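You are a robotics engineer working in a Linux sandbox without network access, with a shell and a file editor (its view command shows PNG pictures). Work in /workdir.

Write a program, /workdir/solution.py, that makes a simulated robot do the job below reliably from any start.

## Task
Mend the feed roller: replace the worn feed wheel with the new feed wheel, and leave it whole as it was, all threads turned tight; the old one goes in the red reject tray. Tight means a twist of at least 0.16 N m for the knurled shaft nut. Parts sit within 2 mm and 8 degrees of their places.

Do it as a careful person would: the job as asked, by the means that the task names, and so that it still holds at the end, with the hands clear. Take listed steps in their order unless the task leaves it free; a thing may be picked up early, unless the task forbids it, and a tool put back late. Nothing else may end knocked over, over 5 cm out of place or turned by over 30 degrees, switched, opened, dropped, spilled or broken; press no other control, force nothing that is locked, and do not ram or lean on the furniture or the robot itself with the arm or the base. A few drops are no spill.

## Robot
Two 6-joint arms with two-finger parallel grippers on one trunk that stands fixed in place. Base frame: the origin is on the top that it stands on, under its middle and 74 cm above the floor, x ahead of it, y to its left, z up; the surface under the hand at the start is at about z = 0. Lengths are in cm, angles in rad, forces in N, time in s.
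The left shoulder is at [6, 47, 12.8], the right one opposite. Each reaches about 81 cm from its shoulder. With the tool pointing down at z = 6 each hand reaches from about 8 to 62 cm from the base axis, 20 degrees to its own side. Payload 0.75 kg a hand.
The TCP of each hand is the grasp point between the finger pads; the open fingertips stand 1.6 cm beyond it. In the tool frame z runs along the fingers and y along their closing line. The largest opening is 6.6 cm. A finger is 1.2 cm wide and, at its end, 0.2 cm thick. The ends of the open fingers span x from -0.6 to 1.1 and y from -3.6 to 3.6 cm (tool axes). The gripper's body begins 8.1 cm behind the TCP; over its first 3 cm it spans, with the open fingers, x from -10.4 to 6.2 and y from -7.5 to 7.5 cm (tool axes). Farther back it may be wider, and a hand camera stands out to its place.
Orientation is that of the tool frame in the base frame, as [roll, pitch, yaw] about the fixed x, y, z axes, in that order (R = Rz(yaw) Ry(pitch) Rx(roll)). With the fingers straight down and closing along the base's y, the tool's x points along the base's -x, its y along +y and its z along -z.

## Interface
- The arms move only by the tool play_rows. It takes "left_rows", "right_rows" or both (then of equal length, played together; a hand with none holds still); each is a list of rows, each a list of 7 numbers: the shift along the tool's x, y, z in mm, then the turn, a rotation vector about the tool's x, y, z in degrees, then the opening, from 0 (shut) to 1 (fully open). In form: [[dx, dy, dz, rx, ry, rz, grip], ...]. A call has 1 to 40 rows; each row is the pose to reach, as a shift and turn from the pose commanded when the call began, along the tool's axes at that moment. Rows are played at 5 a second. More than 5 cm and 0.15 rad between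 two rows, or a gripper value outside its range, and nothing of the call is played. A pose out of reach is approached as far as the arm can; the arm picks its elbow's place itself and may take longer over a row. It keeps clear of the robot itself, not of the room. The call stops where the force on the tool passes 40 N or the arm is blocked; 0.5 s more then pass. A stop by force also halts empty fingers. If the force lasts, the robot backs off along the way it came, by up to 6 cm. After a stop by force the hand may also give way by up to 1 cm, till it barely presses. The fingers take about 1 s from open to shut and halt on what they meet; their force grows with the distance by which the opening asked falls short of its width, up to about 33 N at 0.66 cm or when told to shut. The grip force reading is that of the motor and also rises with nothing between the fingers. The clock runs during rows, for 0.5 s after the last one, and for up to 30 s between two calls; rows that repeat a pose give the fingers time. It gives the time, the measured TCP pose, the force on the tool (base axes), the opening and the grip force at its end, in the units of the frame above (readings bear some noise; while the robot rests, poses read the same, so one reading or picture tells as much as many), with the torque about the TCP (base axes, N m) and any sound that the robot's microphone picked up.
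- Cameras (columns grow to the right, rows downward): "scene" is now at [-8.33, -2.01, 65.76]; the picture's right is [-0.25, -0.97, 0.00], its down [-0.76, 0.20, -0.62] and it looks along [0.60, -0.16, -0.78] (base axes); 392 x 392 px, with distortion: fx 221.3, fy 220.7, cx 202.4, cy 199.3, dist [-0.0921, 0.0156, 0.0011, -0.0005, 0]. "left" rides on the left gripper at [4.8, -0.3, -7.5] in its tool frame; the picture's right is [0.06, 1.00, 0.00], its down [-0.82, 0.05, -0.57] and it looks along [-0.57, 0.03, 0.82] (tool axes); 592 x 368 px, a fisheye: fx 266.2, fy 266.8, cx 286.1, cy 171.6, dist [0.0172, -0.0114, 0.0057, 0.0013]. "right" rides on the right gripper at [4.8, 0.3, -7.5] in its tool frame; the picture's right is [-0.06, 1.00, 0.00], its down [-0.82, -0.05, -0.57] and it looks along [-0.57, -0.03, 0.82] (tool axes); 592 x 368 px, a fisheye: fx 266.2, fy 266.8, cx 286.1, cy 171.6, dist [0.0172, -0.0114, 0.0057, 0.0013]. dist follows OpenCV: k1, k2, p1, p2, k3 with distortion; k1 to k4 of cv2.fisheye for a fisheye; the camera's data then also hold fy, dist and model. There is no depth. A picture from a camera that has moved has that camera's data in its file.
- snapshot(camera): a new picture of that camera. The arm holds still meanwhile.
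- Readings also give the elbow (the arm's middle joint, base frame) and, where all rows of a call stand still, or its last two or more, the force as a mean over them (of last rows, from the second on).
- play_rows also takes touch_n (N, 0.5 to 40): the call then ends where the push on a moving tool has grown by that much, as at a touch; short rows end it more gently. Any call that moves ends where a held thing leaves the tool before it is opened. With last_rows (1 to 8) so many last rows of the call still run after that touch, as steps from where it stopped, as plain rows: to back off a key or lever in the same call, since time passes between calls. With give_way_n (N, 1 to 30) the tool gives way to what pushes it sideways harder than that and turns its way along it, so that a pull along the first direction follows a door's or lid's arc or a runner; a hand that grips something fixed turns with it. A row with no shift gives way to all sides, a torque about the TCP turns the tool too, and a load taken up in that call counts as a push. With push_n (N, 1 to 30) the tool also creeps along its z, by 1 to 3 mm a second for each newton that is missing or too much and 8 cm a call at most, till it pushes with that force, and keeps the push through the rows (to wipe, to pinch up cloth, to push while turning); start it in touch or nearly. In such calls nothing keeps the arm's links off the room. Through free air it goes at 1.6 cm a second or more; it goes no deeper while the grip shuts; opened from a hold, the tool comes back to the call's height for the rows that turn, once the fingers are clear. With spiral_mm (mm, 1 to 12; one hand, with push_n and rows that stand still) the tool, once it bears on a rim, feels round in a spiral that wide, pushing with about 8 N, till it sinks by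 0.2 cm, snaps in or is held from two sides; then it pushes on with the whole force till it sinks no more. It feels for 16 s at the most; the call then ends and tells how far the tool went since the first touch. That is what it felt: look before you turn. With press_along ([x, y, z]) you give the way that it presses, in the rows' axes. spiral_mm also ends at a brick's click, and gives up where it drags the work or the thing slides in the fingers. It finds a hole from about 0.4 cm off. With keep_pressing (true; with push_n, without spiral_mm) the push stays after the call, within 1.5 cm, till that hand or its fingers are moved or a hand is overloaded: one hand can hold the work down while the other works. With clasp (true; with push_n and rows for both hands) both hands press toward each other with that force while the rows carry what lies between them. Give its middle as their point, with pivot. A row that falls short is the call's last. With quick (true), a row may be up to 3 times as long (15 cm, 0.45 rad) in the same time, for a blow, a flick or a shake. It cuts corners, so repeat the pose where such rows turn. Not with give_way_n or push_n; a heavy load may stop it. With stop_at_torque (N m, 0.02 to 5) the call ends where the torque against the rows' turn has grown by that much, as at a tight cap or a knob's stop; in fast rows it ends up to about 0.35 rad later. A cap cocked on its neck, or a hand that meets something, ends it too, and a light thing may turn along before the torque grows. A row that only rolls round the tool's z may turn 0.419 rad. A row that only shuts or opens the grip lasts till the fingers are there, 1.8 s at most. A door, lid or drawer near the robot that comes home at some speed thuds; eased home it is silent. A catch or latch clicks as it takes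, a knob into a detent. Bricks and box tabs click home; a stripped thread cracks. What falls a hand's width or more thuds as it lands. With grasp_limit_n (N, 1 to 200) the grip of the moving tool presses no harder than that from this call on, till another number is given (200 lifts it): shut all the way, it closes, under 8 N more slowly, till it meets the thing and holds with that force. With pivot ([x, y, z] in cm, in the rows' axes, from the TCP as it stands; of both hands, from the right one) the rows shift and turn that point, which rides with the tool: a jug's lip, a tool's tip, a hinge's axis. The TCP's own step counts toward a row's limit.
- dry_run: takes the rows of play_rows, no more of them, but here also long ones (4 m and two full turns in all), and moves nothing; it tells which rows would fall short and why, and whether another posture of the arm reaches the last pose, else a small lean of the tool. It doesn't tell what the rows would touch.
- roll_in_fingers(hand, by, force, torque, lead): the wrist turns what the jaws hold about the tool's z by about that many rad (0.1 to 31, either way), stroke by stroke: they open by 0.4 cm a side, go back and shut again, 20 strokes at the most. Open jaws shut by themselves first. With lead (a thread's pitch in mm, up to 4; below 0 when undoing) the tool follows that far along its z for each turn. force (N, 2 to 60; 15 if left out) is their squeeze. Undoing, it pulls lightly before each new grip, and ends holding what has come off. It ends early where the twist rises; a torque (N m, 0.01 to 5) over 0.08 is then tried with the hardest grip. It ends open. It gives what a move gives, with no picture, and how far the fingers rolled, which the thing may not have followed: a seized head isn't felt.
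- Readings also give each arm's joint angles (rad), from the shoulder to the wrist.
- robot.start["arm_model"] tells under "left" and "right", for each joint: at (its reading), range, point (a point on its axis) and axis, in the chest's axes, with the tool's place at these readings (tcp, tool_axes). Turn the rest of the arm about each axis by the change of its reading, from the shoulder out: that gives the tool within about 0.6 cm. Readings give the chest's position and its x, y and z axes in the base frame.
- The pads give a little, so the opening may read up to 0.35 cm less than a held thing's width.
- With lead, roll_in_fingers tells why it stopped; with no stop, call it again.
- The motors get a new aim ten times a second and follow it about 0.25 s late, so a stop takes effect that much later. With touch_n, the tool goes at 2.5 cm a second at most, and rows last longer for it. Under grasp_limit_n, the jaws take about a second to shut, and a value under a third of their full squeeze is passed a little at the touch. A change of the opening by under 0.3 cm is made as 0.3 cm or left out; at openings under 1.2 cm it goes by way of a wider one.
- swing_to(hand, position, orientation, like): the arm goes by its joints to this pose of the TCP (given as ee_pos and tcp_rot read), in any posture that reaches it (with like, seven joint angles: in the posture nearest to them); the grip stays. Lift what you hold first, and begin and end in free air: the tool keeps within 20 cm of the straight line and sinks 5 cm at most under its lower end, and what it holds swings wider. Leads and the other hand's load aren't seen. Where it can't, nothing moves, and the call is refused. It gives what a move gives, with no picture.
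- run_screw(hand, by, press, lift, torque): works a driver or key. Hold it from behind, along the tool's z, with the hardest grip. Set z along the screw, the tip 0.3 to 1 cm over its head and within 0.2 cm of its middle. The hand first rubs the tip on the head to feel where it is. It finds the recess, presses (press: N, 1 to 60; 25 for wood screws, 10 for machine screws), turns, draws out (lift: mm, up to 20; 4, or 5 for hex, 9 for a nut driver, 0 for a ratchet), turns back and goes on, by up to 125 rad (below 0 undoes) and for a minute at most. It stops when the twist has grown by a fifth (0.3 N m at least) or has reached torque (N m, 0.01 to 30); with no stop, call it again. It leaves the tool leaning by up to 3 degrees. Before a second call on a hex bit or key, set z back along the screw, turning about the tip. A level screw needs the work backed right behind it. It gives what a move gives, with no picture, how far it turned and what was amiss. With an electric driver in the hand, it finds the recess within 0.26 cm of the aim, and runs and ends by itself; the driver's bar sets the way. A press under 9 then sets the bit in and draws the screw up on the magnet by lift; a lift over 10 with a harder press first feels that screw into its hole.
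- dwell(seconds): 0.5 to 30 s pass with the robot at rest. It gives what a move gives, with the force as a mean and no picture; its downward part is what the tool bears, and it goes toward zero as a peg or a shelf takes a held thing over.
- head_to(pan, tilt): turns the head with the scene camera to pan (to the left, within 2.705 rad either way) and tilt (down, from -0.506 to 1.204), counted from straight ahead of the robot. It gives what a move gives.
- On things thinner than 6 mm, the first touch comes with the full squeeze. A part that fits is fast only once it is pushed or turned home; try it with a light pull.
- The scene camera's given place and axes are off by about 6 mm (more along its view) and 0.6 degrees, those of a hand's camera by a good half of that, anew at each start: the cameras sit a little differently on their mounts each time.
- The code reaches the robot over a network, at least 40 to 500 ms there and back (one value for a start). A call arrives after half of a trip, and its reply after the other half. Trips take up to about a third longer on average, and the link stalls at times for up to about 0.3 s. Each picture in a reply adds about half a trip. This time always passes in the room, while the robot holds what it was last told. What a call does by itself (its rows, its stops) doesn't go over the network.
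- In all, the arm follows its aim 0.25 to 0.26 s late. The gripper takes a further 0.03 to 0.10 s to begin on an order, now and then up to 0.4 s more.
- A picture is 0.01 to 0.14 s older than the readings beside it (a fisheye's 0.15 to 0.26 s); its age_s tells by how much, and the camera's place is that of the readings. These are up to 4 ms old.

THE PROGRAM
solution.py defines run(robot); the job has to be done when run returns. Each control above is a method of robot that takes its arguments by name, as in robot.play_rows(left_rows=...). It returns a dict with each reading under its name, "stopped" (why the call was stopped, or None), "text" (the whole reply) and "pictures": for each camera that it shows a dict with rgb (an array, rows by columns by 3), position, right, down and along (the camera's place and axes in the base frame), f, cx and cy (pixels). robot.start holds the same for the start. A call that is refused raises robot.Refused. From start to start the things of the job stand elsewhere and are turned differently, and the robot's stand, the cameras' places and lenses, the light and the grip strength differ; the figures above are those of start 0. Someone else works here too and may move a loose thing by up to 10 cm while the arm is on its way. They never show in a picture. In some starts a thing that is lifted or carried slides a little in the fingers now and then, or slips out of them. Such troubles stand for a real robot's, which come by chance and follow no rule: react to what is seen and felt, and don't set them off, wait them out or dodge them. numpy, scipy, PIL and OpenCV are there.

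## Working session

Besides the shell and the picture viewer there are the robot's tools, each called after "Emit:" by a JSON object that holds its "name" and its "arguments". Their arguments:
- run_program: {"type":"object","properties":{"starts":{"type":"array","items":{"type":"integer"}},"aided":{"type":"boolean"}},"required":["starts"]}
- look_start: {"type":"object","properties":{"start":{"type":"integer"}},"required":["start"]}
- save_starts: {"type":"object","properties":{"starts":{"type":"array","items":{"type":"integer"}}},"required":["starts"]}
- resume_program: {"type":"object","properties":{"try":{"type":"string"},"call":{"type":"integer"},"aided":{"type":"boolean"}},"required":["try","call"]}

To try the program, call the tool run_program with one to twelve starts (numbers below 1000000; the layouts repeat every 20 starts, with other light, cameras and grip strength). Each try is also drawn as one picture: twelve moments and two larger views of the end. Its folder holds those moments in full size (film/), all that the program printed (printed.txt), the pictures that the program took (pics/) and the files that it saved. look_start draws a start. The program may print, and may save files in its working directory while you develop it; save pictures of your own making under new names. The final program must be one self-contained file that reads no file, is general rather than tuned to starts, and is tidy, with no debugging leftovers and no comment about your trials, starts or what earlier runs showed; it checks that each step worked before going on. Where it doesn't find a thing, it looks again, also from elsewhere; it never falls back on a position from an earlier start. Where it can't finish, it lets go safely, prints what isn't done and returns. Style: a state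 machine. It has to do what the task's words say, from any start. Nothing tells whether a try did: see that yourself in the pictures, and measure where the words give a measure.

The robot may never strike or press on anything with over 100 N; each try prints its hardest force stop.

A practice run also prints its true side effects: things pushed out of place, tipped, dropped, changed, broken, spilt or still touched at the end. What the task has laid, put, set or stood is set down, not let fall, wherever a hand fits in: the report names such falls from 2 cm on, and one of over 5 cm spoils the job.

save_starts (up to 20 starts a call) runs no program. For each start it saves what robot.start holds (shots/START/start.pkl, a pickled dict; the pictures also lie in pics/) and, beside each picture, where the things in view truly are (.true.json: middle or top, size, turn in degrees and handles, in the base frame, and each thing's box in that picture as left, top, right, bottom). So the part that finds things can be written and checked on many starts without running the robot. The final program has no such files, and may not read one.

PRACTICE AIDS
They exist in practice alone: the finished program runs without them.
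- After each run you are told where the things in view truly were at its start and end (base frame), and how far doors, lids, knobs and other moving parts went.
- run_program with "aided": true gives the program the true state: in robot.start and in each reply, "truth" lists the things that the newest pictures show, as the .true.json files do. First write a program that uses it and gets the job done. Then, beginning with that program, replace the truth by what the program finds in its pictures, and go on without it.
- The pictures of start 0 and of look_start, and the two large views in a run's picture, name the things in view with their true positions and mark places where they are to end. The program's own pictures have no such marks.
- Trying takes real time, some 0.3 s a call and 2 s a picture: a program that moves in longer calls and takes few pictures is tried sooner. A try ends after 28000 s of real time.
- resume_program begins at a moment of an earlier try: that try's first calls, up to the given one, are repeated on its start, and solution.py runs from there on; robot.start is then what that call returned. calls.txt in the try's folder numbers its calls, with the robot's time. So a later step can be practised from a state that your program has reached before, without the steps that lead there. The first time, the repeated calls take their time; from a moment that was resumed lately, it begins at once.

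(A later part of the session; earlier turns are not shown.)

```bash
cd /workdir && cat src/a_head.py src/d_arm.py
```

```text
"""Mends the feed roller: takes the stack off its shaft down to the worn wheel, lays that wheel in
the reject tray, and builds the stack up again with the new wheel. Lengths are in cm, angles in rad.
"""
import contextlib
import copy
import math
from collections import Counter
from dataclasses import dataclass
from enum import Enum, auto

import cv2
import numpy as np
from scipy import ndimage
from scipy.optimize import least_squares
from scipy.spatial.transform import Rotation

# ---------------------------------------------------------------- poses, as 4 x 4 matrices

UP = np.array([0.0, 0.0, 1.0])
inv = np.linalg.inv
norm = np.linalg.norm
rad = math.radians


def unit(v):
    return v / np.maximum(norm(v, axis=-1, keepdims=True), 1e-12)


def wrap(angle, period=2 * math.pi):
    return (angle + period / 2) % period - period / 2


def pose(shift=(0, 0, 0), turn=(0, 0, 0)):
    """The pose with this origin and rotation vector."""
    result = np.eye(4)
    result[:3, :3] = cv2.Rodrigues(np.array(turn, float))[0]
    result[:3, 3] = shift
    return result


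def upright(x, y, z, yaw=0.0):
    return pose((x, y, z), (0, 0, yaw))


def shifted(frame, by):
    return pose(by) @ frame


def moved(frame, step):
    """The frame after a shift and a turn (six numbers) along its own axes."""
    return frame @ pose(step[:3], step[3:])


def step_between(first, second):
    """The step by which moved() takes the first frame to the second."""
    change = inv(first) @ second
    return np.r_[change[:3, 3], Rotation.from_matrix(change[:3, :3]).as_rotvec()]


def apply(frame, points):
    return np.asarray(points) @ frame[:3, :3].T + frame[:3, 3]


def yaw_of(frame):
    return math.atan2(frame[1, 0] - frame[0, 1], frame[0, 0] + frame[1, 1])


def tilt_of(frame):
    return math.acos(min(1.0, abs(frame[2, 2])))


def apart(first, second):
    """The distance between two poses as seen from above."""
    return norm(first[:2, 3] - second[:2, 3])


# ---------------------------------------------------------------- the arm and its hand

DOWN = np.diag([-1.0, 1.0, -1.0, 1.0])
TIP = 1.6               # the fingertips' end along the tool's z
PAD = 0.2               # where the pads hold a part best, along the tool's x
FULL_OPENING = 6.6
CRUISE = 23.5           # the TCP's height at which a held part passes over the shaft
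HIGH = 32.0             # and that at which it passes over everything
MOUNT = pose((4.785, 0.31, -7.42), (-0.4695, -0.4975, 1.5755))

# A finger's straight edges as its camera sees them, from the pad's plane: two ends and the outer side.
FINGER_EDGES = np.array([[(-0.13, 0, TIP), (-1.5, 0.38, -2), (0, -1, 0)],
                         [(-0.13, 0, TIP), (0.82, 0, TIP), (0, -1, 0)],
                         [(0.82, 0.27, TIP), (1.35, 1.36, -1), (1, 0, 1)]])


def hand_pose(point, yaw, lean=0.0):
    """The tool's pose with the TCP at a point, the camera behind it and the fingers leaning ahead."""
    return upright(*point, yaw) @ pose(turn=(0, -lean, 0)) @ DOWN


def grasp_pose(kind, place, yaw, lean=0.0):
    """The tool's pose with the pads on either side of a part, and the fingertips clear of what it stands on."""
    spare = kind.height_at(tilt_of(place)) - kind.tips - 0.6 * abs(math.sin(lean))
    return hand_pose(place[:3, 3], yaw, lean) @ pose((-PAD, 0, min(spare, 0.8) / math.cos(lean) - TIP))


def finger_edges(width):
    points, tangents, sides = [], [], []
    for mirror in np.array([(1, 1, 1), (1, -1, 1)]):
        for (first, last, side), shares in zip(FINGER_EDGES, ((0.08, 1, 12), (0.2, 0.8, 5), (0.08, 1, 10))):
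            for share in np.linspace(*shares):
                points.append((first + share * (last - first) + (0, width / 2, 0)) * mirror)
                tangents.append((last - first) * mirror)
                sides.append(side * mirror)
    points = np.array(points)

    def edges(eye):
        normals = unit(np.cross(tangents, points - eye))
        return points, normals * np.sign((normals * sides).sum(1))[:, None], np.full(len(points), "dark")
    return edges


def hide_fingers(picture, mount, width):
    inner, outer = FINGER_EDGES[0], FINGER_EDGES[2]
    line = np.vstack([inner[0] + np.linspace(2.4, 0, 12)[:, None] * (inner[1] - inner[0]),
                      outer[0] + np.linspace(0, 1.6, 8)[:, None] * (outer[1] - outer[0]),
                      [(2.6, 3.5, -3.6), (2.6, 6.5, -3.6), (-3, 9, -7)]]) + (0, width / 2, 0)
    mask = np.zeros(picture.hidden.shape, np.uint8)
    for mirror in (1, -1):
        cv2.fillPoly(mask, [np.int32(picture.project(apply(inv(mount), line * (1, mirror, 1))))], 1)
    picture.hidden = np.float32(cv2.dilate(mask, np.ones((7, 7))))


def hand_points(width):
    """Points over the undersides of the fingers, the camera and the gripper's body, in the tool's frame."""
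    def sheet(x0, x1, y0, y1, z):
        x, y = np.meshgrid(np.linspace(x0, x1, int(x1 - x0) + 2), np.linspace(y0, y1, int(y1 - y0) + 2))
        points = np.stack([x.ravel(), y.ravel(), np.full(x.size, z)], 1)
        return np.vstack([points, points * (1, -1, 1)])
    half = width / 2
    return np.vstack([sheet(-0.6, 1.1, half, half + 0.5, TIP), sheet(-1, 1.3, half, half + 1.2, 0.2),
                      sheet(-1.8, 2, half, half + 2.5, -1.5), sheet(-2.8, 2.8, half, half + 4.2, -3.8),
                      sheet(3.5, 7, 0, 2.5, -6), sheet(-10.4, 6.2, 0, 7.5, -8.1), sheet(-4, 6.2, 0, 4, -15)])


class Kinematics:
    """The right arm's six moving joints."""
    MOVING = [0, 1, 3, 4, 5, 6]

    def __init__(self, start):
        model = start["arm_model"]["right"]
        chest = pose(start["chest position"], Rotation.from_matrix(np.transpose(start["chest axes"])).as_rotvec())
        self.home = np.array(model["at"])[self.MOVING]
        self.limits = np.array(model["range"])[self.MOVING]
        self.points = apply(chest, model["point"])[self.MOVING]
        self.axes = unit(np.array(model["axis"]) @ chest[:3, :3].T)[self.MOVING]
        self.tool = chest @ pose(model["tcp"], Rotation.from_matrix(np.transpose(model["tool_axes"])).as_rotvec())
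        self.shoulder = self.points[1]
        self.span = norm(self.points[2] - self.points[1]) + norm(self.points[4] - self.points[2])
        self.wrist = apply(inv(self.tool), self.points[4])

    def chain(self, joints):
        """The tool's pose, and each joint's place and axis."""
        frame, points, axes = np.eye(4), [], []
        for point, axis, angle in zip(self.points, self.axes, joints - self.home):
            points.append(apply(frame, point))
            axes.append(frame[:3, :3] @ axis)
            turn = pose(turn=axis * angle)
            turn[:3, 3] = point - turn[:3, :3] @ point
            frame = frame @ turn
        return frame @ self.tool, np.array(points), np.array(axes)

    def forward(self, joints):
        return self.chain(joints)[0]

    def inverse(self, target, joints):
        joints = np.array(joints, float)
        for _ in range(25):
            tool, points, axes = self.chain(joints)
            error = (step_between(tool, target).reshape(2, 3) @ tool[:3, :3].T).ravel()
            change = np.linalg.solve(np.vstack([np.cross(axes, tool[:3, 3] - points).T, axes.T]), error)
            joints += change * min(1.0, 0.4 / max(abs(change).max(), 1e-9))
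            if abs(change).max() < 1e-5:
                break
        return joints

    def bearing(self, point):
        """The direction from the shoulder to a point."""
        return math.atan2(point[1] - self.shoulder[1], point[0] - self.shoulder[0])

    def heading(self, tool):
        """The tool's yaw, counted within the half turns either side of the arm that the wrist allows."""
        ahead = self.bearing(apply(tool, self.wrist))
        return ahead + wrap(yaw_of(tool @ DOWN) - ahead)

    def reach(self, tool):
        """The joint angles for a pose, or None where it is not well within reach."""
        if norm(apply(tool, self.wrist) - self.shoulder) > self.span - 0.9:
            return None
        ahead = self.bearing(apply(tool, self.wrist))
        joints = self.inverse(tool, [ahead, 0, 1.3, 0, 1.8, ahead - self.heading(tool)])
        within = (joints > self.limits[:, 0] + 0.07) & (joints < self.limits[:, 1] - 0.07)
        return joints if within.all() and np.allclose(self.forward(joints), tool, atol=0.01) else None

    def above(self, tool, by):
        """A pose that much higher than another, drawn toward the shoulder as far as reach demands."""
        raised, inward = shifted(tool, by * UP), unit((self.shoulder - tool[:3, 3]) * (1, 1, 0))
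        drawn = (shifted(raised, distance * inward) for distance in range(25))
        return next((other for other in drawn if self.reach(other) is not None), raised)

    def overhead(self, tool):
        return self.above(tool, max(0.0, CRUISE - tool[2, 3]))

    def sweep(self, tool, width):
        """Points under the hand and the forearm at a pose and on the way down to it; None if it is out of reach."""
        joints = self.reach(tool)
        if joints is None:
            return None
        way, hand = (self.overhead(tool) - tool)[:3, 3], apply(tool, hand_points(width))
        elbow, wrist = self.chain(joints)[1][[2, 4]]
        side = unit(np.cross(elbow - wrist, UP))
        forearm = [wrist + share * (elbow - wrist) + across * side - 3.2 * UP
                   for share in np.linspace(0, 0.6, 16) for across in np.linspace(-3, 3, 7)]
        return np.vstack([forearm] + [hand + share * way for share in np.linspace(0, 1, 4 if way[:2].any() else 1)])


class Arm:
    """Moves the right hand to true poses: it makes up for the joints' zero errors, sag and friction."""

    def __init__(self, robot):
        self.robot = robot
        self.kinematics = Kinematics(robot.start)
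        self.zeros = np.zeros(6)
        self.mount = MOUNT
        self.bench_colour = None
        self.read(robot.start)
        self.opening = min(1.0, self.width / FULL_OPENING)
        self.rebase()

    def read(self, reply):
        self.reply = reply
        self.width = reply["right_width"]
        measured = pose(reply["right_ee_pos"], Rotation.from_euler("xyz", reply["right_tcp_rot"]).as_rotvec())
        self.joints = self.kinematics.inverse(measured, np.array(reply["right_joint angles"])[Kinematics.MOVING])

    def lead(self, joints, ways):
        """How far a command has to lead the joints to move them these ways (-1 to 1; 0 holds them)."""
        lever = norm((self.kinematics.chain(joints)[1][4] - self.kinematics.shoulder)[:2])
        sag = np.array([0, 4 - 0.57 * lever, -7, 0, 0, 0])
        friction = np.array([3.2, 7.6 + 0.28 * lever, 6.4, 3, 3.4, 3.3])
        return 1e-3 * (sag + ways * friction)

    def rebase(self):
        """After a stop the robot commands a pose of its own choice, near the measured one."""
        self.goal, self.ways, self.anchored = self.joints, np.zeros(6), False
        self.command = self.joints + 0.6 * self.lead(self.joints, self.ways)

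    def anchor(self):
        """Makes the commanded pose known again, by a swing to where the hand is. It needs free air."""
        if self.anchored:
            return
        command, like = self.goal + self.lead(self.goal, self.ways), np.zeros(7)
        tool, like[Kinematics.MOVING] = self.kinematics.forward(command), command
        try:
            self.anchored = self.call("swing_to", hand="right", position=tool[:3, 3].tolist(), like=like.tolist(),
                                      orientation=Rotation.from_matrix(tool[:3, :3]).as_euler("xyz").tolist())
        except self.robot.Refused:
            return
        self.command = command if self.anchored else self.command

    def call(self, name, **arguments):
        """Returns whether the call ran to its end."""
        self.read(getattr(self.robot, name)(**arguments))
        if self.reply["stopped"]:
            self.rebase()
        return not self.reply["stopped"]

    def tool_at(self, joints):
        return self.kinematics.forward(joints + self.zeros)

    def joints_for(self, tool, near):
        return self.kinematics.inverse(tool, near + self.zeros) - self.zeros

    @property
    def tool(self):
        return self.tool_at(self.joints)

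    @property
    def aim(self):
        return self.tool_at(self.goal)

    def twist(self):
        """The torque with which the hand is turning something clockwise, from two readings."""
        first = self.reply["right_moment"][2]
        self.call("dwell", seconds=0.5)
        return (first + self.reply["right_moment"][2]) / 2

    def play(self, commands, width=None, **options):
        """Plays rows of joint angles."""
        self.opening = self.opening if width is None else min(1.0, width / FULL_OPENING)
        for first in range(0, len(commands), 40):
            origin, batch = self.kinematics.forward(self.command), commands[first:first + 40]
            steps = [step_between(origin, self.kinematics.forward(joints)) for joints in batch]
            rows = [np.r_[10 * step[:3], np.degrees(step[3:]), self.opening].tolist() for step in steps]
            self.command = batch[-1].copy()
            if not self.call("play_rows", right_rows=rows, **options):
                return False
        return True

    def between(self, first, last, stride, turn=0.11):
        """Poses along the straight way between two, turning the way round that the wrist can."""
        yaws = [self.kinematics.heading(end) for end in (first, last)]
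        leans = [Rotation.from_matrix((upright(0, 0, 0, -yaw) @ end @ DOWN)[:3, :3]).as_rotvec()
                 for yaw, end in zip(yaws, (first, last))]
        ends = np.array([np.r_[end[:3, 3], yaw, lean] for end, yaw, lean in zip((first, last), yaws, leans)])
        change = ends[1] - ends[0]
        count = math.ceil(max(norm(change[:3]) / stride, norm(change[3:]) / turn, 1))
        return [upright(*at[:4]) @ pose(turn=at[4:]) @ DOWN for at in np.linspace(*ends, count + 1)[1:]]

    def move(self, *poses, stride=2.5, turn=0.11, **options):
        """Goes through poses, `stride` a row. Each joint's command leads it by what its friction takes."""
        commands, reached = [self.command], self.joints
        for target in poses:
            for tool in self.between(self.aim, target, stride, turn):
                self.goal = self.joints_for(tool, self.goal)
                self.ways, reached = np.clip(self.ways + (self.goal - reached) / 0.0012, -1, 1), self.goal
                command = self.goal + self.lead(self.goal, self.ways)
                step = step_between(self.kinematics.forward(commands[-1]), self.kinematics.forward(command))
                pieces = math.ceil(max(norm(step[:3]) / 4.5, norm(step[3:]) / 0.135, 1))
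                commands += list(np.linspace(commands[-1], command, pieces + 1)[1:])
        return self.play(commands[1:], **options)

    def settle(self, tolerance=0.1, tries=5):
        """Brings the free hand onto its goal: it nudges the joints that are astray and holds the others."""
        for _ in range(tries):
            error = step_between(self.tool, self.aim)
            if norm(error[:2]) < tolerance and abs(error[2]) < 1.5 * tolerance and norm(error[3:]) < 0.012:
                return
            short = self.goal - self.joints
            astray = abs(short) > tolerance * np.array([0.012, 0.025, 0.025, 0.025, 0.025, 0.05])
            self.ways = np.sign(short) * astray
            aim = np.where(astray, self.goal, self.joints)
            if not self.play([aim + self.lead(aim, share * self.ways) for share in (0.7, 1.0)]):
                return

    def grip(self, width):
        self.opening = min(1.0, width / FULL_OPENING)
        return self.call("play_rows", right_rows=[[0, 0, 0, 0, 0, 0, self.opening]] * 2)

    def roll(self, angle, rate=0.35, **options):
        """Turns the last joint alone, clockwise as seen from above for a positive angle."""
        count = math.ceil(abs(angle) / rate)
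        turn = np.array([0, 0, 0, 0, 0, angle])
        self.goal = self.goal + turn
        return self.play([self.command + turn * (i + 1) / count for i in range(count)], **options)

    def rest(self):
        for _ in range(6):
            before = self.joints
            self.call("dwell", seconds=0.5)
            if abs(self.joints - before).max() < 0.003:
                return

    def picture_from(self, shot):
        picture = Picture(shot, self.bench_colour)
        axes = Rotation.from_matrix(np.transpose([shot["right"], shot["down"], shot["along"]]))
        picture.joints = self.kinematics.inverse(pose(shot["position"], axes.as_rotvec()) @ inv(MOUNT), self.joints)
        picture.width = self.width
        self.bench_colour = picture.bench
        return self.placed(picture)

    def placed(self, picture):
        """Gives a picture the poses of tool and camera, as they are known by now."""
        picture.tool = self.tool_at(picture.joints)
        picture.camera = picture.tool @ self.mount
        hide_fingers(picture, self.mount, picture.width)
        return picture

    def look(self):
        self.rest()
        return self.picture_from(self.robot.snapshot(camera="right")["pictures"]["right"])


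class Calibration:
    """Finds the joints' zero errors, the camera's mount and the roller's place from sightings of
    the roller and of the fingers."""
    SPREAD = np.array([0.01, 0.015, 0.015, 0.04, 0.04, 0.04, 0.3, 0.3, 0.4, 0.006, 0.006, 0.006, 3, 3, 0.3])

    def __init__(self, arm):
        self.arm = arm
        self.values = np.zeros(15)
        self.origin = np.eye(4)
        self.sightings = []

    def roller_at(self, values):
        return self.origin @ upright(values[12], values[13], 0, values[14])

    @property
    def roller(self):
        return self.roller_at(self.values)

    def add(self, fit, joints=None):
        """Takes in a fit of the roller seen at these joint angles, or without them one of the fingers."""
        floor = (0.03, 0.03, 0.03, 0.0012, 0.0012, 0.001) if joints is not None else (0.06,) * 3 + (0.004,) * 3
        covariance = inv(fit.information + 1e-3 * np.eye(6)) + np.diag(np.square(floor))
        self.sightings.append((joints, fit.pose, np.linalg.cholesky(inv(covariance)).T))
        self.values = least_squares(self.misfit, self.values, x_scale=self.SPREAD).x
        self.arm.zeros, self.arm.mount = self.values[:6], moved(MOUNT, self.values[6:12])

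    def misfit(self, values):
        to_camera, errors = inv(moved(MOUNT, values[6:12])), [values / self.SPREAD]
        for joints, seen, weight in self.sightings:
            thing = np.eye(4)
            if joints is not None:
                thing = inv(self.arm.kinematics.forward(joints + values[:6])) @ self.roller_at(values)
            error = weight @ step_between(seen, to_camera @ thing)
            errors.append(error / (1 + error @ error / 20) ** 0.25)
        return np.concatenate(errors)
```

```bash
cd /workdir && cat src/f_job.py
```

```text
# ---------------------------------------------------------------- the job

GAP = 1.7               # how much wider than a part the fingers open
STROKE = 5.0            # the wrist's turn in one stroke at the nut
NUT_FREE = SHAFT_TOP + NUT.half     # the nut's height as it leaves its thread
TIGHT = 0.30            # the twist to be read at the nut: 0.16 N m, the wrist's friction and a margin
PATIENCE = 8            # how often a step is begun with one thing
TURNS = np.radians(np.arange(-160, 161, 20))
LEANS = np.radians(np.arange(-35, 36, 7))

# Views over the bench: the TCP's distance and direction from the shoulder, and the hand's turn and lean.
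OVERVIEWS = [(30, 35, -75, 0), (30, 55, 75, 0), (22, 45, 0, 0), (41, 45, 0, 5),
             (38, 20, 0, 0), (38, 68, 0, 0), (42, 35, -60, 0), (42, 55, 60, 0)]
# Views of the roller: the TCP's distance from the shaft and its height, and the hand's turn.
ROLLER_VIEWS = [(7, 26, 55), (8, 19, 0), (3, 27, 0), (7, 24, -85), (9, 18, -45), (7, 26, -45), (2, 24, -35)]


class State(Enum):
    FIND_ROLLER = auto()
    CALIBRATE = auto()
    SURVEY = auto()
    CHOOSE = auto()
    SEARCH = auto()
    UNSCREW = auto()
    TAKE_OFF = auto()
    PARK = auto()
    DISCARD = auto()
    FETCH = auto()
    PUT_ON = auto()
    SCREW_ON = auto()
    RUN_DOWN = auto()
    TIGHTEN = auto()
    INSPECT = auto()
    GIVE_UP = auto()
    WITHDRAW = auto()
    DONE = auto()


AFTER_SETBACK = {State.FIND_ROLLER: State.FIND_ROLLER, State.CALIBRATE: State.FIND_ROLLER,
                 State.GIVE_UP: State.WITHDRAW, State.WITHDRAW: State.DONE}


class Job:
    """The state machine. Each state is a method that returns the next; after a setback, CHOOSE starts
    afresh from where the things are known to be."""

    def __init__(self, robot):
        self.arm = Arm(robot)
        self.kinematics = self.arm.kinematics
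        self.scene = Scene(self.arm)
        self.home = self.arm.tool
        self.pictures = [self.arm.picture_from(robot.start["pictures"]["right"])]
        self.state = State.FIND_ROLLER
        self.visits = Counter()
        self.trouble = None     # the last setback
        self.thing = None       # the thing being dealt with
        self.hold = None        # its pose in the tool's frame while it is held
        self.misses = 0         # the setbacks since it was gripped

    def run(self):
        while self.state is not State.DONE:
            self.state = self.step()
        self.report()

    def step(self):
        self.visits[self.state, self.thing] += 1
        if self.state is not State.CHOOSE and self.visits[self.state, self.thing] > PATIENCE:
            return State.GIVE_UP
        try:
            return getattr(self, self.state.name.lower())()
        except (Setback, self.arm.robot.Refused, np.linalg.LinAlgError) as trouble:
            self.trouble = str(trouble)
            self.misses += 1
            return AFTER_SETBACK.get(self.state, State.CHOOSE)

    def report(self):
        undone = [f"{part} is not home on the shaft" for part in self.scene.stack if part.where is not Where.SEATED]
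        if self.scene.worn.where is not Where.TRAY:
            undone.append("the worn wheel is not in the reject tray")
        print(f"Not done: {'; '.join(undone)}. Last setback: {self.trouble}." if undone else "The roller is mended.")

    def favoured_turn(self):
        """The hand's turn to be preferred; it differs each time that a step is begun again."""
        return rad((0, 70, -70, 140, -140)[(self.visits[self.state, self.thing] - 1) % 5])

    # ------------------------------------------------------------ moving and looking

    def move(self, *poses, **options):
        done = self.arm.move(*poses, **options)
        self.check_held()
        return done

    def travel(self, target, width=None):
        """Goes up, across and down to a pose."""
        if self.hold is None and self.arm.opening == 0:
            self.arm.grip(self.arm.width + GAP)
        rise = self.kinematics.overhead(self.arm.aim)
        if not self.arm.anchored and self.move(rise):
            self.arm.anchor()
        if not self.move(rise, self.kinematics.overhead(target), target, width=width):
            raise Setback("the arm was stopped on its way")

    def look(self):
        picture = self.arm.look()
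        self.check_held()
        self.scene.take_in(picture)
        return picture

    def look_from(self, view):
        self.travel(view, FULL_OPENING)
        return self.look()

    def overviews(self):
        return [hand_pose(apply(upright(*self.kinematics.shoulder[:2], HIGH, rad(bearing)), (distance, 0, 0)),
                          rad(bearing + turn), rad(lean)) for distance, bearing, turn, lean in OVERVIEWS]

    def facing(self, place, distance, height, turn):
        """The tool's pose at a distance before a place, with the camera looking toward it."""
        yaw = self.kinematics.bearing(place[:3, 3]) + turn
        return hand_pose(apply(upright(*place[:2, 3], height, yaw), (-distance, 0, 0)), yaw)

    def view_of(self, place, heights):
        """A pose for looking at a place, from as low as there is room for."""
        options = []
        for height in (*heights, CRUISE, HIGH):
            for turn in TURNS:
                wanted = self.facing(place, 6, height, turn)
                tool = self.kinematics.above(wanted, 0)
                if norm((tool[:3, 3] - self.kinematics.shoulder)[:2]) > 16:
                    cost = 0.08 * height + 0.3 * abs(turn - self.favoured_turn()) + 0.1 * apart(tool, wanted)
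                    options.append((cost, tool))
        return self.scene.roomiest(options, FULL_OPENING)

    def examine(self, thing, place):
        """Has a close look for a thing at a place, and tells whether it is there."""
        picture = self.look_from(self.view_of(place, (11, 15, 19) if thing.kind.round else ()))
        return self.scene.recognise(picture, thing, place)

    def examine_shaft(self, part):
        view = self.facing(self.scene.roller, 7, 20, 0.4 * self.favoured_turn() - rad(25))
        return self.scene.find_on_shaft(self.look_from(view), part)

    # ------------------------------------------------------------ holding

    def shut(self):
        self.arm.grip(0)
        if abs(self.arm.width - self.thing.kind.width + 0.12) > 0.3:
            self.thing.where = Where.LOST
            raise Setback(f"{self.thing} was not gripped")

    def begin_hold(self):
        self.hold, self.thing.where, self.misses = inv(self.arm.tool) @ self.thing.place, Where.HAND, 0

    def end_hold(self, where=Where.LOST):
        self.thing.place, self.thing.where, self.hold = self.arm.tool @ self.hold, where, None

    def check_held(self):
        if self.hold is not None and self.arm.width < self.thing.kind.width - 0.6:
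            self.end_hold()
            raise Setback(f"{self.thing} slipped from the fingers")

    def measure_hold(self, picture):
        """Finds the part's pose in the fingers anew, as it may have slid, and tells whether that worked."""
        kind, to_camera = self.thing.kind, inv(self.arm.mount)
        fit = fit_thing(picture, kind, to_camera @ self.hold, (0.3, 0.3, 0.3, 0.03, 0.03))
        for slide in (0.0, 0.5):
            other = fit_thing(picture, kind, to_camera @ shifted(self.hold, slide * UP), (0.4, 0.4, 0.4, 0.1, 0.1),
                              (14, 9, 5, 3, 2, 2))
            fit = other if other.count > 1.1 * fit.count else fit
        if fit.support > 0.5:
            self.hold = self.arm.mount @ keyed(picture, kind, fit.pose)
        return fit.support > 0.5

    def held_well(self):
        return self.misses < 2 and tilt_of(self.hold) < rad(4 if self.thing.kind is NUT else 12)

    def carrying(self, place):
        """The tool's pose that brings the held part to a place."""
        return place @ inv(self.hold)

    def foot(self):
        """The height of the held part's lowest point."""
        place = self.arm.tool @ self.hold
        return place[2, 3] - self.thing.kind.height_at(tilt_of(place))

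    # ------------------------------------------------------------ states: finding things

    def find_roller(self):
        first = 4 * ((self.visits[self.state, None] - 1) % 2)
        for view in self.overviews()[first:first + 4]:
            self.travel(view, FULL_OPENING)
            self.pictures.append(self.arm.look())
        if not self.scene.find_roller(self.pictures):
            raise Setback("the feed roller was not found")
        return State.CALIBRATE

    def calibrate(self):
        """Sights the roller from several sides, and sees which of its wheels is the worn one."""
        seen = []
        for distance, height, turn in ROLLER_VIEWS:
            self.travel(self.facing(self.scene.roller, distance, height, rad(turn)))
            self.pictures.append(self.arm.look())
            if self.scene.sight_roller(self.pictures[-1], (24, 16, 10, 6, 3, 2) if len(seen) < 3 else (10, 6, 3, 2)):
                seen.append(self.pictures[-1])
        if len(seen) < 5:
            raise Setback("the feed roller could not be measured")
        self.scene.find_worn(seen)
        return State.SURVEY

    def survey(self):
        """Maps the bench from the pictures so far, and sees where to look for the tray and the new wheel."""
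        for picture in self.pictures:
            self.scene.take_in(self.arm.placed(picture))
        for thing in self.scene.things:
            if thing.where is Where.LOST:
                self.scene.guess(self.pictures, thing)
        self.pictures = []
        return State.CHOOSE

    def search(self):
        """Looks for a lost thing where it was last, then about that place, then all over the bench."""
        thing, last, views, tried = self.thing, self.thing.place, self.overviews(), []
        if last is not None:
            at_shaft = last[2, 3] > 5 and apart(last, self.scene.roller) < 10
            if at_shaft and self.examine_shaft(thing) or self.examine(thing, last):
                return State.CHOOSE
            views.insert(0, self.view_of(last, ()))
        for view in views:
            for lead in self.scene.leads(self.look_from(view), thing):
                if all(apart(lead, other) > 3 for other in tried):
                    tried.append(lead)
                    if self.examine(thing, lead):
                        return State.CHOOSE
        raise Setback(f"{thing} was not found")

    # ------------------------------------------------------------ states: what comes next

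    def due(self):
        """The part whose turn it is: the topmost down to the worn wheel, then the lowest that is missing."""
        scene = self.scene
        if scene.worn.where is Where.SEATED:
            return max((part for part in scene.things if part.where is Where.SEATED), key=lambda part: part.seat)
        if scene.worn.where is not Where.TRAY:
            return scene.worn
        return next((part for part in scene.stack if part.where is not Where.SEATED), None)

    def choose(self):
        if self.hold is not None:
            if self.thing is not self.due() or not self.held_well():
                return State.PARK
            if self.thing is self.scene.worn:
                return State.DISCARD if self.scene.tray.lying else State.PARK
            return State.SCREW_ON if self.thing.kind is NUT else State.PUT_ON
        amiss = [thing for where in (Where.LOST, Where.HANGING, Where.ASTRAY)
                 for thing in self.scene.things if thing.where is where]
        self.thing = amiss[0] if amiss else self.due()
        if self.thing is None:
            return State.INSPECT
        if self.thing.where is Where.LOST:
            return State.SEARCH
        if self.thing.lying:
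            return State.FETCH
        return State.UNSCREW if self.thing.kind is NUT else State.TAKE_OFF

    # ------------------------------------------------------------ states: on the bench

    def fetch(self):
        """Takes a lying part up, across its axis and where the hand has the most room."""
        part, kind, place = self.thing, self.thing.kind, self.thing.place
        ahead, axis, options = self.kinematics.bearing(place[:3, 3]), place[:3, 2], []
        for yaw in math.atan2(axis[1], axis[0]) + np.radians(np.arange(0, 360, 15)):
            for lean in LEANS:
                tool = grasp_pose(kind, place, yaw, lean)
                if abs(tool[:3, 1] @ axis) < 0.15:
                    turn = wrap(yaw - ahead) - self.favoured_turn()
                    options.append((0.25 * abs(turn) + 3 * tilt_of(inv(tool) @ place), tool))
        part.where = Where.LOST
        grasp = self.scene.roomiest(options, kind.width + GAP, part)
        self.travel(self.kinematics.above(grasp, 6), kind.width + GAP)
        if not self.scene.confirm(self.look(), part):
            raise Setback(f"{part} is no longer where it was")
        grasp = shifted(grasp, (part.place - place)[:3, 3])
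        if not self.move(self.kinematics.above(grasp, 3), grasp, stride=0.8, touch_n=20.0):
            part.where = Where.LOST
            raise Setback(f"the hand met something over {part}")
        self.arm.settle(0.08)
        self.shut()
        self.begin_hold()
        self.move(self.kinematics.above(grasp, 3), stride=1.0)
        return State.CHOOSE

    def standing(self, tool, point):
        """A pose of the tool, shifted so that the held part stands on a point."""
        place = tool @ self.hold
        return shifted(tool, point + self.thing.kind.height_at(tilt_of(place)) * UP - place[:3, 3])

    def hover_over(self, spots, floor, gap):
        """Brings the held part over the best of some spots, and gives the tool's pose that stands it there."""
        options = []
        for cost, spot_point in spots:
            point = np.r_[spot_point, floor]
            for turn in TURNS:
                for lean in LEANS:
                    tool = self.standing(hand_pose(point, self.kinematics.bearing(point) + turn, lean), point)
                    options.append((cost + 0.2 * abs(turn) + 5 * tilt_of(tool @ self.hold), tool))
        tool = self.scene.roomiest(options, self.thing.kind.width + gap)
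        point = np.r_[(tool @ self.hold)[:2, 3], floor]
        self.travel(self.kinematics.above(tool, 7))
        self.measure_hold(self.look())
        return self.standing(tool, point)

    def set_down(self, tool, floor, gap):
        """Lowers the held part and lets go of it, unless it meets something too soon. Tells whether it did."""
        if self.move(self.kinematics.above(tool, 4), shifted(tool, 1.2 * UP), stride=1.2, touch_n=20.0):
            self.move(shifted(tool, -0.2 * UP), stride=0.3, touch_n=20.0)
        if self.foot() > floor + 0.6:
            return False
        self.end_hold()
        self.arm.grip(self.arm.width + gap)
        self.move(self.kinematics.above(tool, 4), self.kinematics.above(tool, 6), stride=1.5)
        self.thing.place = upright(*self.thing.place[:2, 3], floor + self.thing.kind.half, yaw_of(self.thing.place))
        self.scene.confirm(self.look(), self.thing)
        return True

    def park(self):
        """Sets the held part down on a free spot of the bench."""
        tool = self.hover_over(self.scene.parking_spots(), 0.0, GAP)
        if not self.set_down(tool, 0.0, GAP):
            self.scene.bench.block(tool)
            raise Setback(f"{self.thing} met something on its way down")
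        return State.CHOOSE

    def discard(self):
        """Sets the worn wheel down in the tray."""
        tool = self.hover_over(self.scene.tray_spots(), TRAY_FLOOR, GAP / 2)
        if not self.scene.tray.lying or not self.set_down(tool, TRAY_FLOOR, GAP / 2):
            self.scene.tray.where = Where.LOST
            raise Setback("the tray is no longer where it was")
        return State.CHOOSE

    # ------------------------------------------------------------ states: at the shaft

    def lift_off(self):
        """Lifts the held part clear of the shaft, or else lets go of it."""
        if not self.move(shifted(self.arm.aim, (SHAFT_TOP + 1 - self.foot()) * UP), stride=0.5):
            if self.foot() < SHAFT_TOP + 0.3:
                self.end_hold()
            raise Setback(f"{self.thing} did not come off the shaft")

    def take_off(self):
        """Takes the topmost part off the shaft."""
        part, kind = self.thing, self.thing.kind
        part.place = self.scene.on_shaft(part.place[2, 3])
        yaw = self.kinematics.bearing(part.place[:3, 3]) + 0.3 * self.favoured_turn() - rad(40)
        grasp = grasp_pose(kind, part.place, yaw)
        self.travel(shifted(grasp, max(2.5, SHAFT_TOP + TIP + 1.5 - grasp[2, 3]) * UP), kind.width + GAP)
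        if not self.move(grasp, stride=0.8):
            part.where = Where.LOST
            raise Setback(f"the hand met something over {part}")
        self.arm.settle(0.08)
        self.shut()
        self.begin_hold()
        self.lift_off()
        return State.CHOOSE

    def lined_up(self, height, turn):
        """The held part's pose on the shaft's axis at which it fits, with the hand turned about so far."""
        place, period = self.scene.on_shaft(height), self.thing.kind.period
        wanted = self.kinematics.bearing(place[:3, 3]) + turn - yaw_of(self.carrying(place) @ DOWN)
        return place @ upright(0, 0, 0, period * round(wanted / period) if period else wanted)

    def hover_over_shaft(self, turn):
        """Brings the held part over the shaft and measures both; gives its pose as it meets the shaft's end."""
        kind = self.thing.kind
        self.travel(self.carrying(self.lined_up(SHAFT_TOP + 1.5 + kind.half, turn)))
        picture = self.look()
        if not self.measure_hold(picture) or not self.held_well():
            raise Setback(f"{self.thing} is not held well")
        self.scene.sight_roller(picture.hiding([(picture.tool @ self.hold, kind.solids)]))
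        place = self.lined_up(SHAFT_TOP + kind.half, turn)
        self.move(self.carrying(shifted(place, 0.5 * UP)), stride=0.4)
        return place

    def pass_step(self, place, level):
        """Lowers the held part past a step of the shaft; where it bears on it, it feels round for the way in."""
        def at(x=0.0, y=0.0, yaw=0.0):
            return self.carrying(shifted(place, (x, y, level - 0.55 - SHAFT_TOP)) @ upright(0, 0, 0, yaw))
        self.move(at(), stride=0.3)
        for radius, twist in ((0.35, rad(5)), (0.5, rad(9))):
            for rows in np.arange(1, 37).reshape(3, 12):
                if self.foot() < level - 0.27:
                    return True
                widths = radius * np.sqrt(rows / 36)
                self.move(*map(at, widths * np.cos(0.9 * rows), widths * np.sin(0.9 * rows),
                               twist * np.sin(rows * math.pi / 2)))
        return self.foot() < level - 0.27

    def put_on(self):
        """Lowers the held part down the shaft onto its seat."""
        part, kind = self.thing, self.thing.kind
        place = self.hover_over_shaft(0.3 * self.favoured_turn() - rad(25))
        if all(self.pass_step(place, level) for level in STEPS if level > part.seat):
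            self.move(self.carrying(shifted(place, (part.seat - 0.25 - place[2, 3]) * UP)), stride=0.35)
        if self.foot() > part.seat - kind.half + 0.6:
            self.lift_off()
            raise Setback(f"{part} did not go down the shaft")
        self.end_hold()
        self.arm.grip(kind.width + GAP)
        self.move(self.kinematics.overhead(self.arm.aim), stride=1.2)
        self.examine_shaft(part)
        return State.CHOOSE

    # ------------------------------------------------------------ states: the nut

    def grip_nut(self, turn):
        """Takes hold of the nut on the shaft anew, on the wrist's axis and with the hand turned so far."""
        arm, place = self.arm, self.scene.on_shaft(self.thing.place[2, 3])
        grasp = grasp_pose(NUT, place, self.kinematics.bearing(place[:3, 3]) + turn) @ pose((PAD, 0, 0))
        if arm.anchored and arm.opening == 0 and apart(arm.tool, grasp) < 1:
            arm.grip(NUT.width + GAP)
            arm.roll(-turn - arm.goal[5], rate=0.4)
        else:
            self.travel(shifted(grasp, 2.5 * UP), NUT.width + GAP)
        self.move(grasp, stride=0.6)
        arm.settle(0.1)
        self.shut()

    def turn_nut(self, angle, **options):
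        """Turns the gripped nut, clockwise for a positive angle, and tells whether it turned all the way."""
        before = self.arm.joints[5]
        done = self.arm.roll(angle, **options)
        height = self.thing.place[2, 3] - PITCH * (self.arm.joints[5] - before) / (2 * math.pi)
        self.thing.place, self.thing.where = self.scene.on_shaft(min(height, NUT_FREE)), Where.HANGING
        return done

    def follows_pull(self):
        """Pulls lightly at the held nut, and tells whether it comes along."""
        before = self.arm.tool
        for lift, least in ((0.6, 0.1), (0.5, 0.4)):
            self.move(shifted(self.arm.aim, lift * UP), stride=0.2)
            if self.arm.tool[2, 3] - before[2, 3] < least:
                self.move(before, stride=0.4)
                return False
        return True

    def unscrew(self):
        """Undoes the nut stroke by stroke, till it follows a light pull."""
        self.scene.tight = False
        for _ in range(12):
            self.grip_nut(-STROKE / 2)
            self.turn_nut(-STROKE, rate=0.3)
            if self.thing.place[2, 3] > NUT_FREE - 0.12:
                self.begin_hold()
                if self.follows_pull():
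                    self.lift_off()
                    return State.CHOOSE
                self.thing.where, self.hold = Where.HANGING, None
        self.thing.where = Where.LOST
        raise Setback("the nut did not come off")

    def screw_on(self):
        """Sets the nut on the shaft's end, and turns it till its thread has caught."""
        pressed = shifted(self.hover_over_shaft(STROKE / 2), -0.3 * UP)
        self.arm.settle(0.07)
        self.move(self.carrying(pressed), stride=0.2)
        self.move(*[self.carrying(pressed @ upright(0, 0, 0, -turn)) for turn in np.linspace(0, STROKE, 41)[1:]],
                  turn=0.13)
        if self.follows_pull():
            raise Setback("the nut's thread did not catch")
        self.end_hold(Where.HANGING)
        self.thing.place = self.scene.on_shaft(NUT_FREE - PITCH * STROKE / (2 * math.pi))
        return State.RUN_DOWN

    def run_down(self):
        """Turns the nut down stroke by stroke, till the twist rises at its seat."""
        nut, binds = self.thing, 0
        while nut.place[2, 3] > nut.seat - 0.4 and binds < 2:
            self.grip_nut(STROKE / 2)
            if not self.turn_nut(STROKE, rate=0.2 if nut.place[2, 3] > nut.seat + 0.2 else 0.13, stop_at_torque=0.12):
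                if nut.place[2, 3] < nut.seat + 0.25:
                    return State.TIGHTEN
                binds += 1
        nut.where = Where.LOST
        raise Setback("the nut did not run down")

    def tighten(self):
        """Turns the nut on in small steps till it is tight, and sees that it sits at its height."""
        if self.arm.joints[5] > 2.0:
            self.grip_nut(0.0)
        twists = [0.0]
        while twists[-1] < TIGHT and len(twists) < 17:
            self.turn_nut(0.05, rate=0.025)
            twists.append(self.arm.twist())
        if twists[-1] < TIGHT and min(twists[-3:]) < 0.75 * TIGHT:
            return State.RUN_DOWN
        self.scene.tight, self.thing.where = True, Where.LOST
        self.examine_shaft(self.thing)
        return State.CHOOSE

    # ------------------------------------------------------------ states: the end

    def inspect(self):
        """Makes sure that the worn wheel still lies in the tray."""
        worn = self.scene.worn
        self.examine(worn, worn.place)
        return State.WITHDRAW if worn.where is Where.TRAY and self.scene.tray.lying else State.CHOOSE

    def give_up(self):
        """Sets down what the hand holds: on a free spot, or else on what is beneath it."""
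        if self.hold is not None:
            with contextlib.suppress(Setback):
                self.park()
        if self.hold is not None:
            self.move(shifted(self.arm.aim, -self.foot() * UP), stride=0.5, touch_n=15.0)
            self.end_hold()
        return State.WITHDRAW

    def withdraw(self):
        self.travel(self.home, FULL_OPENING)
        return State.DONE


def run(robot):
    Job(robot).run()
```

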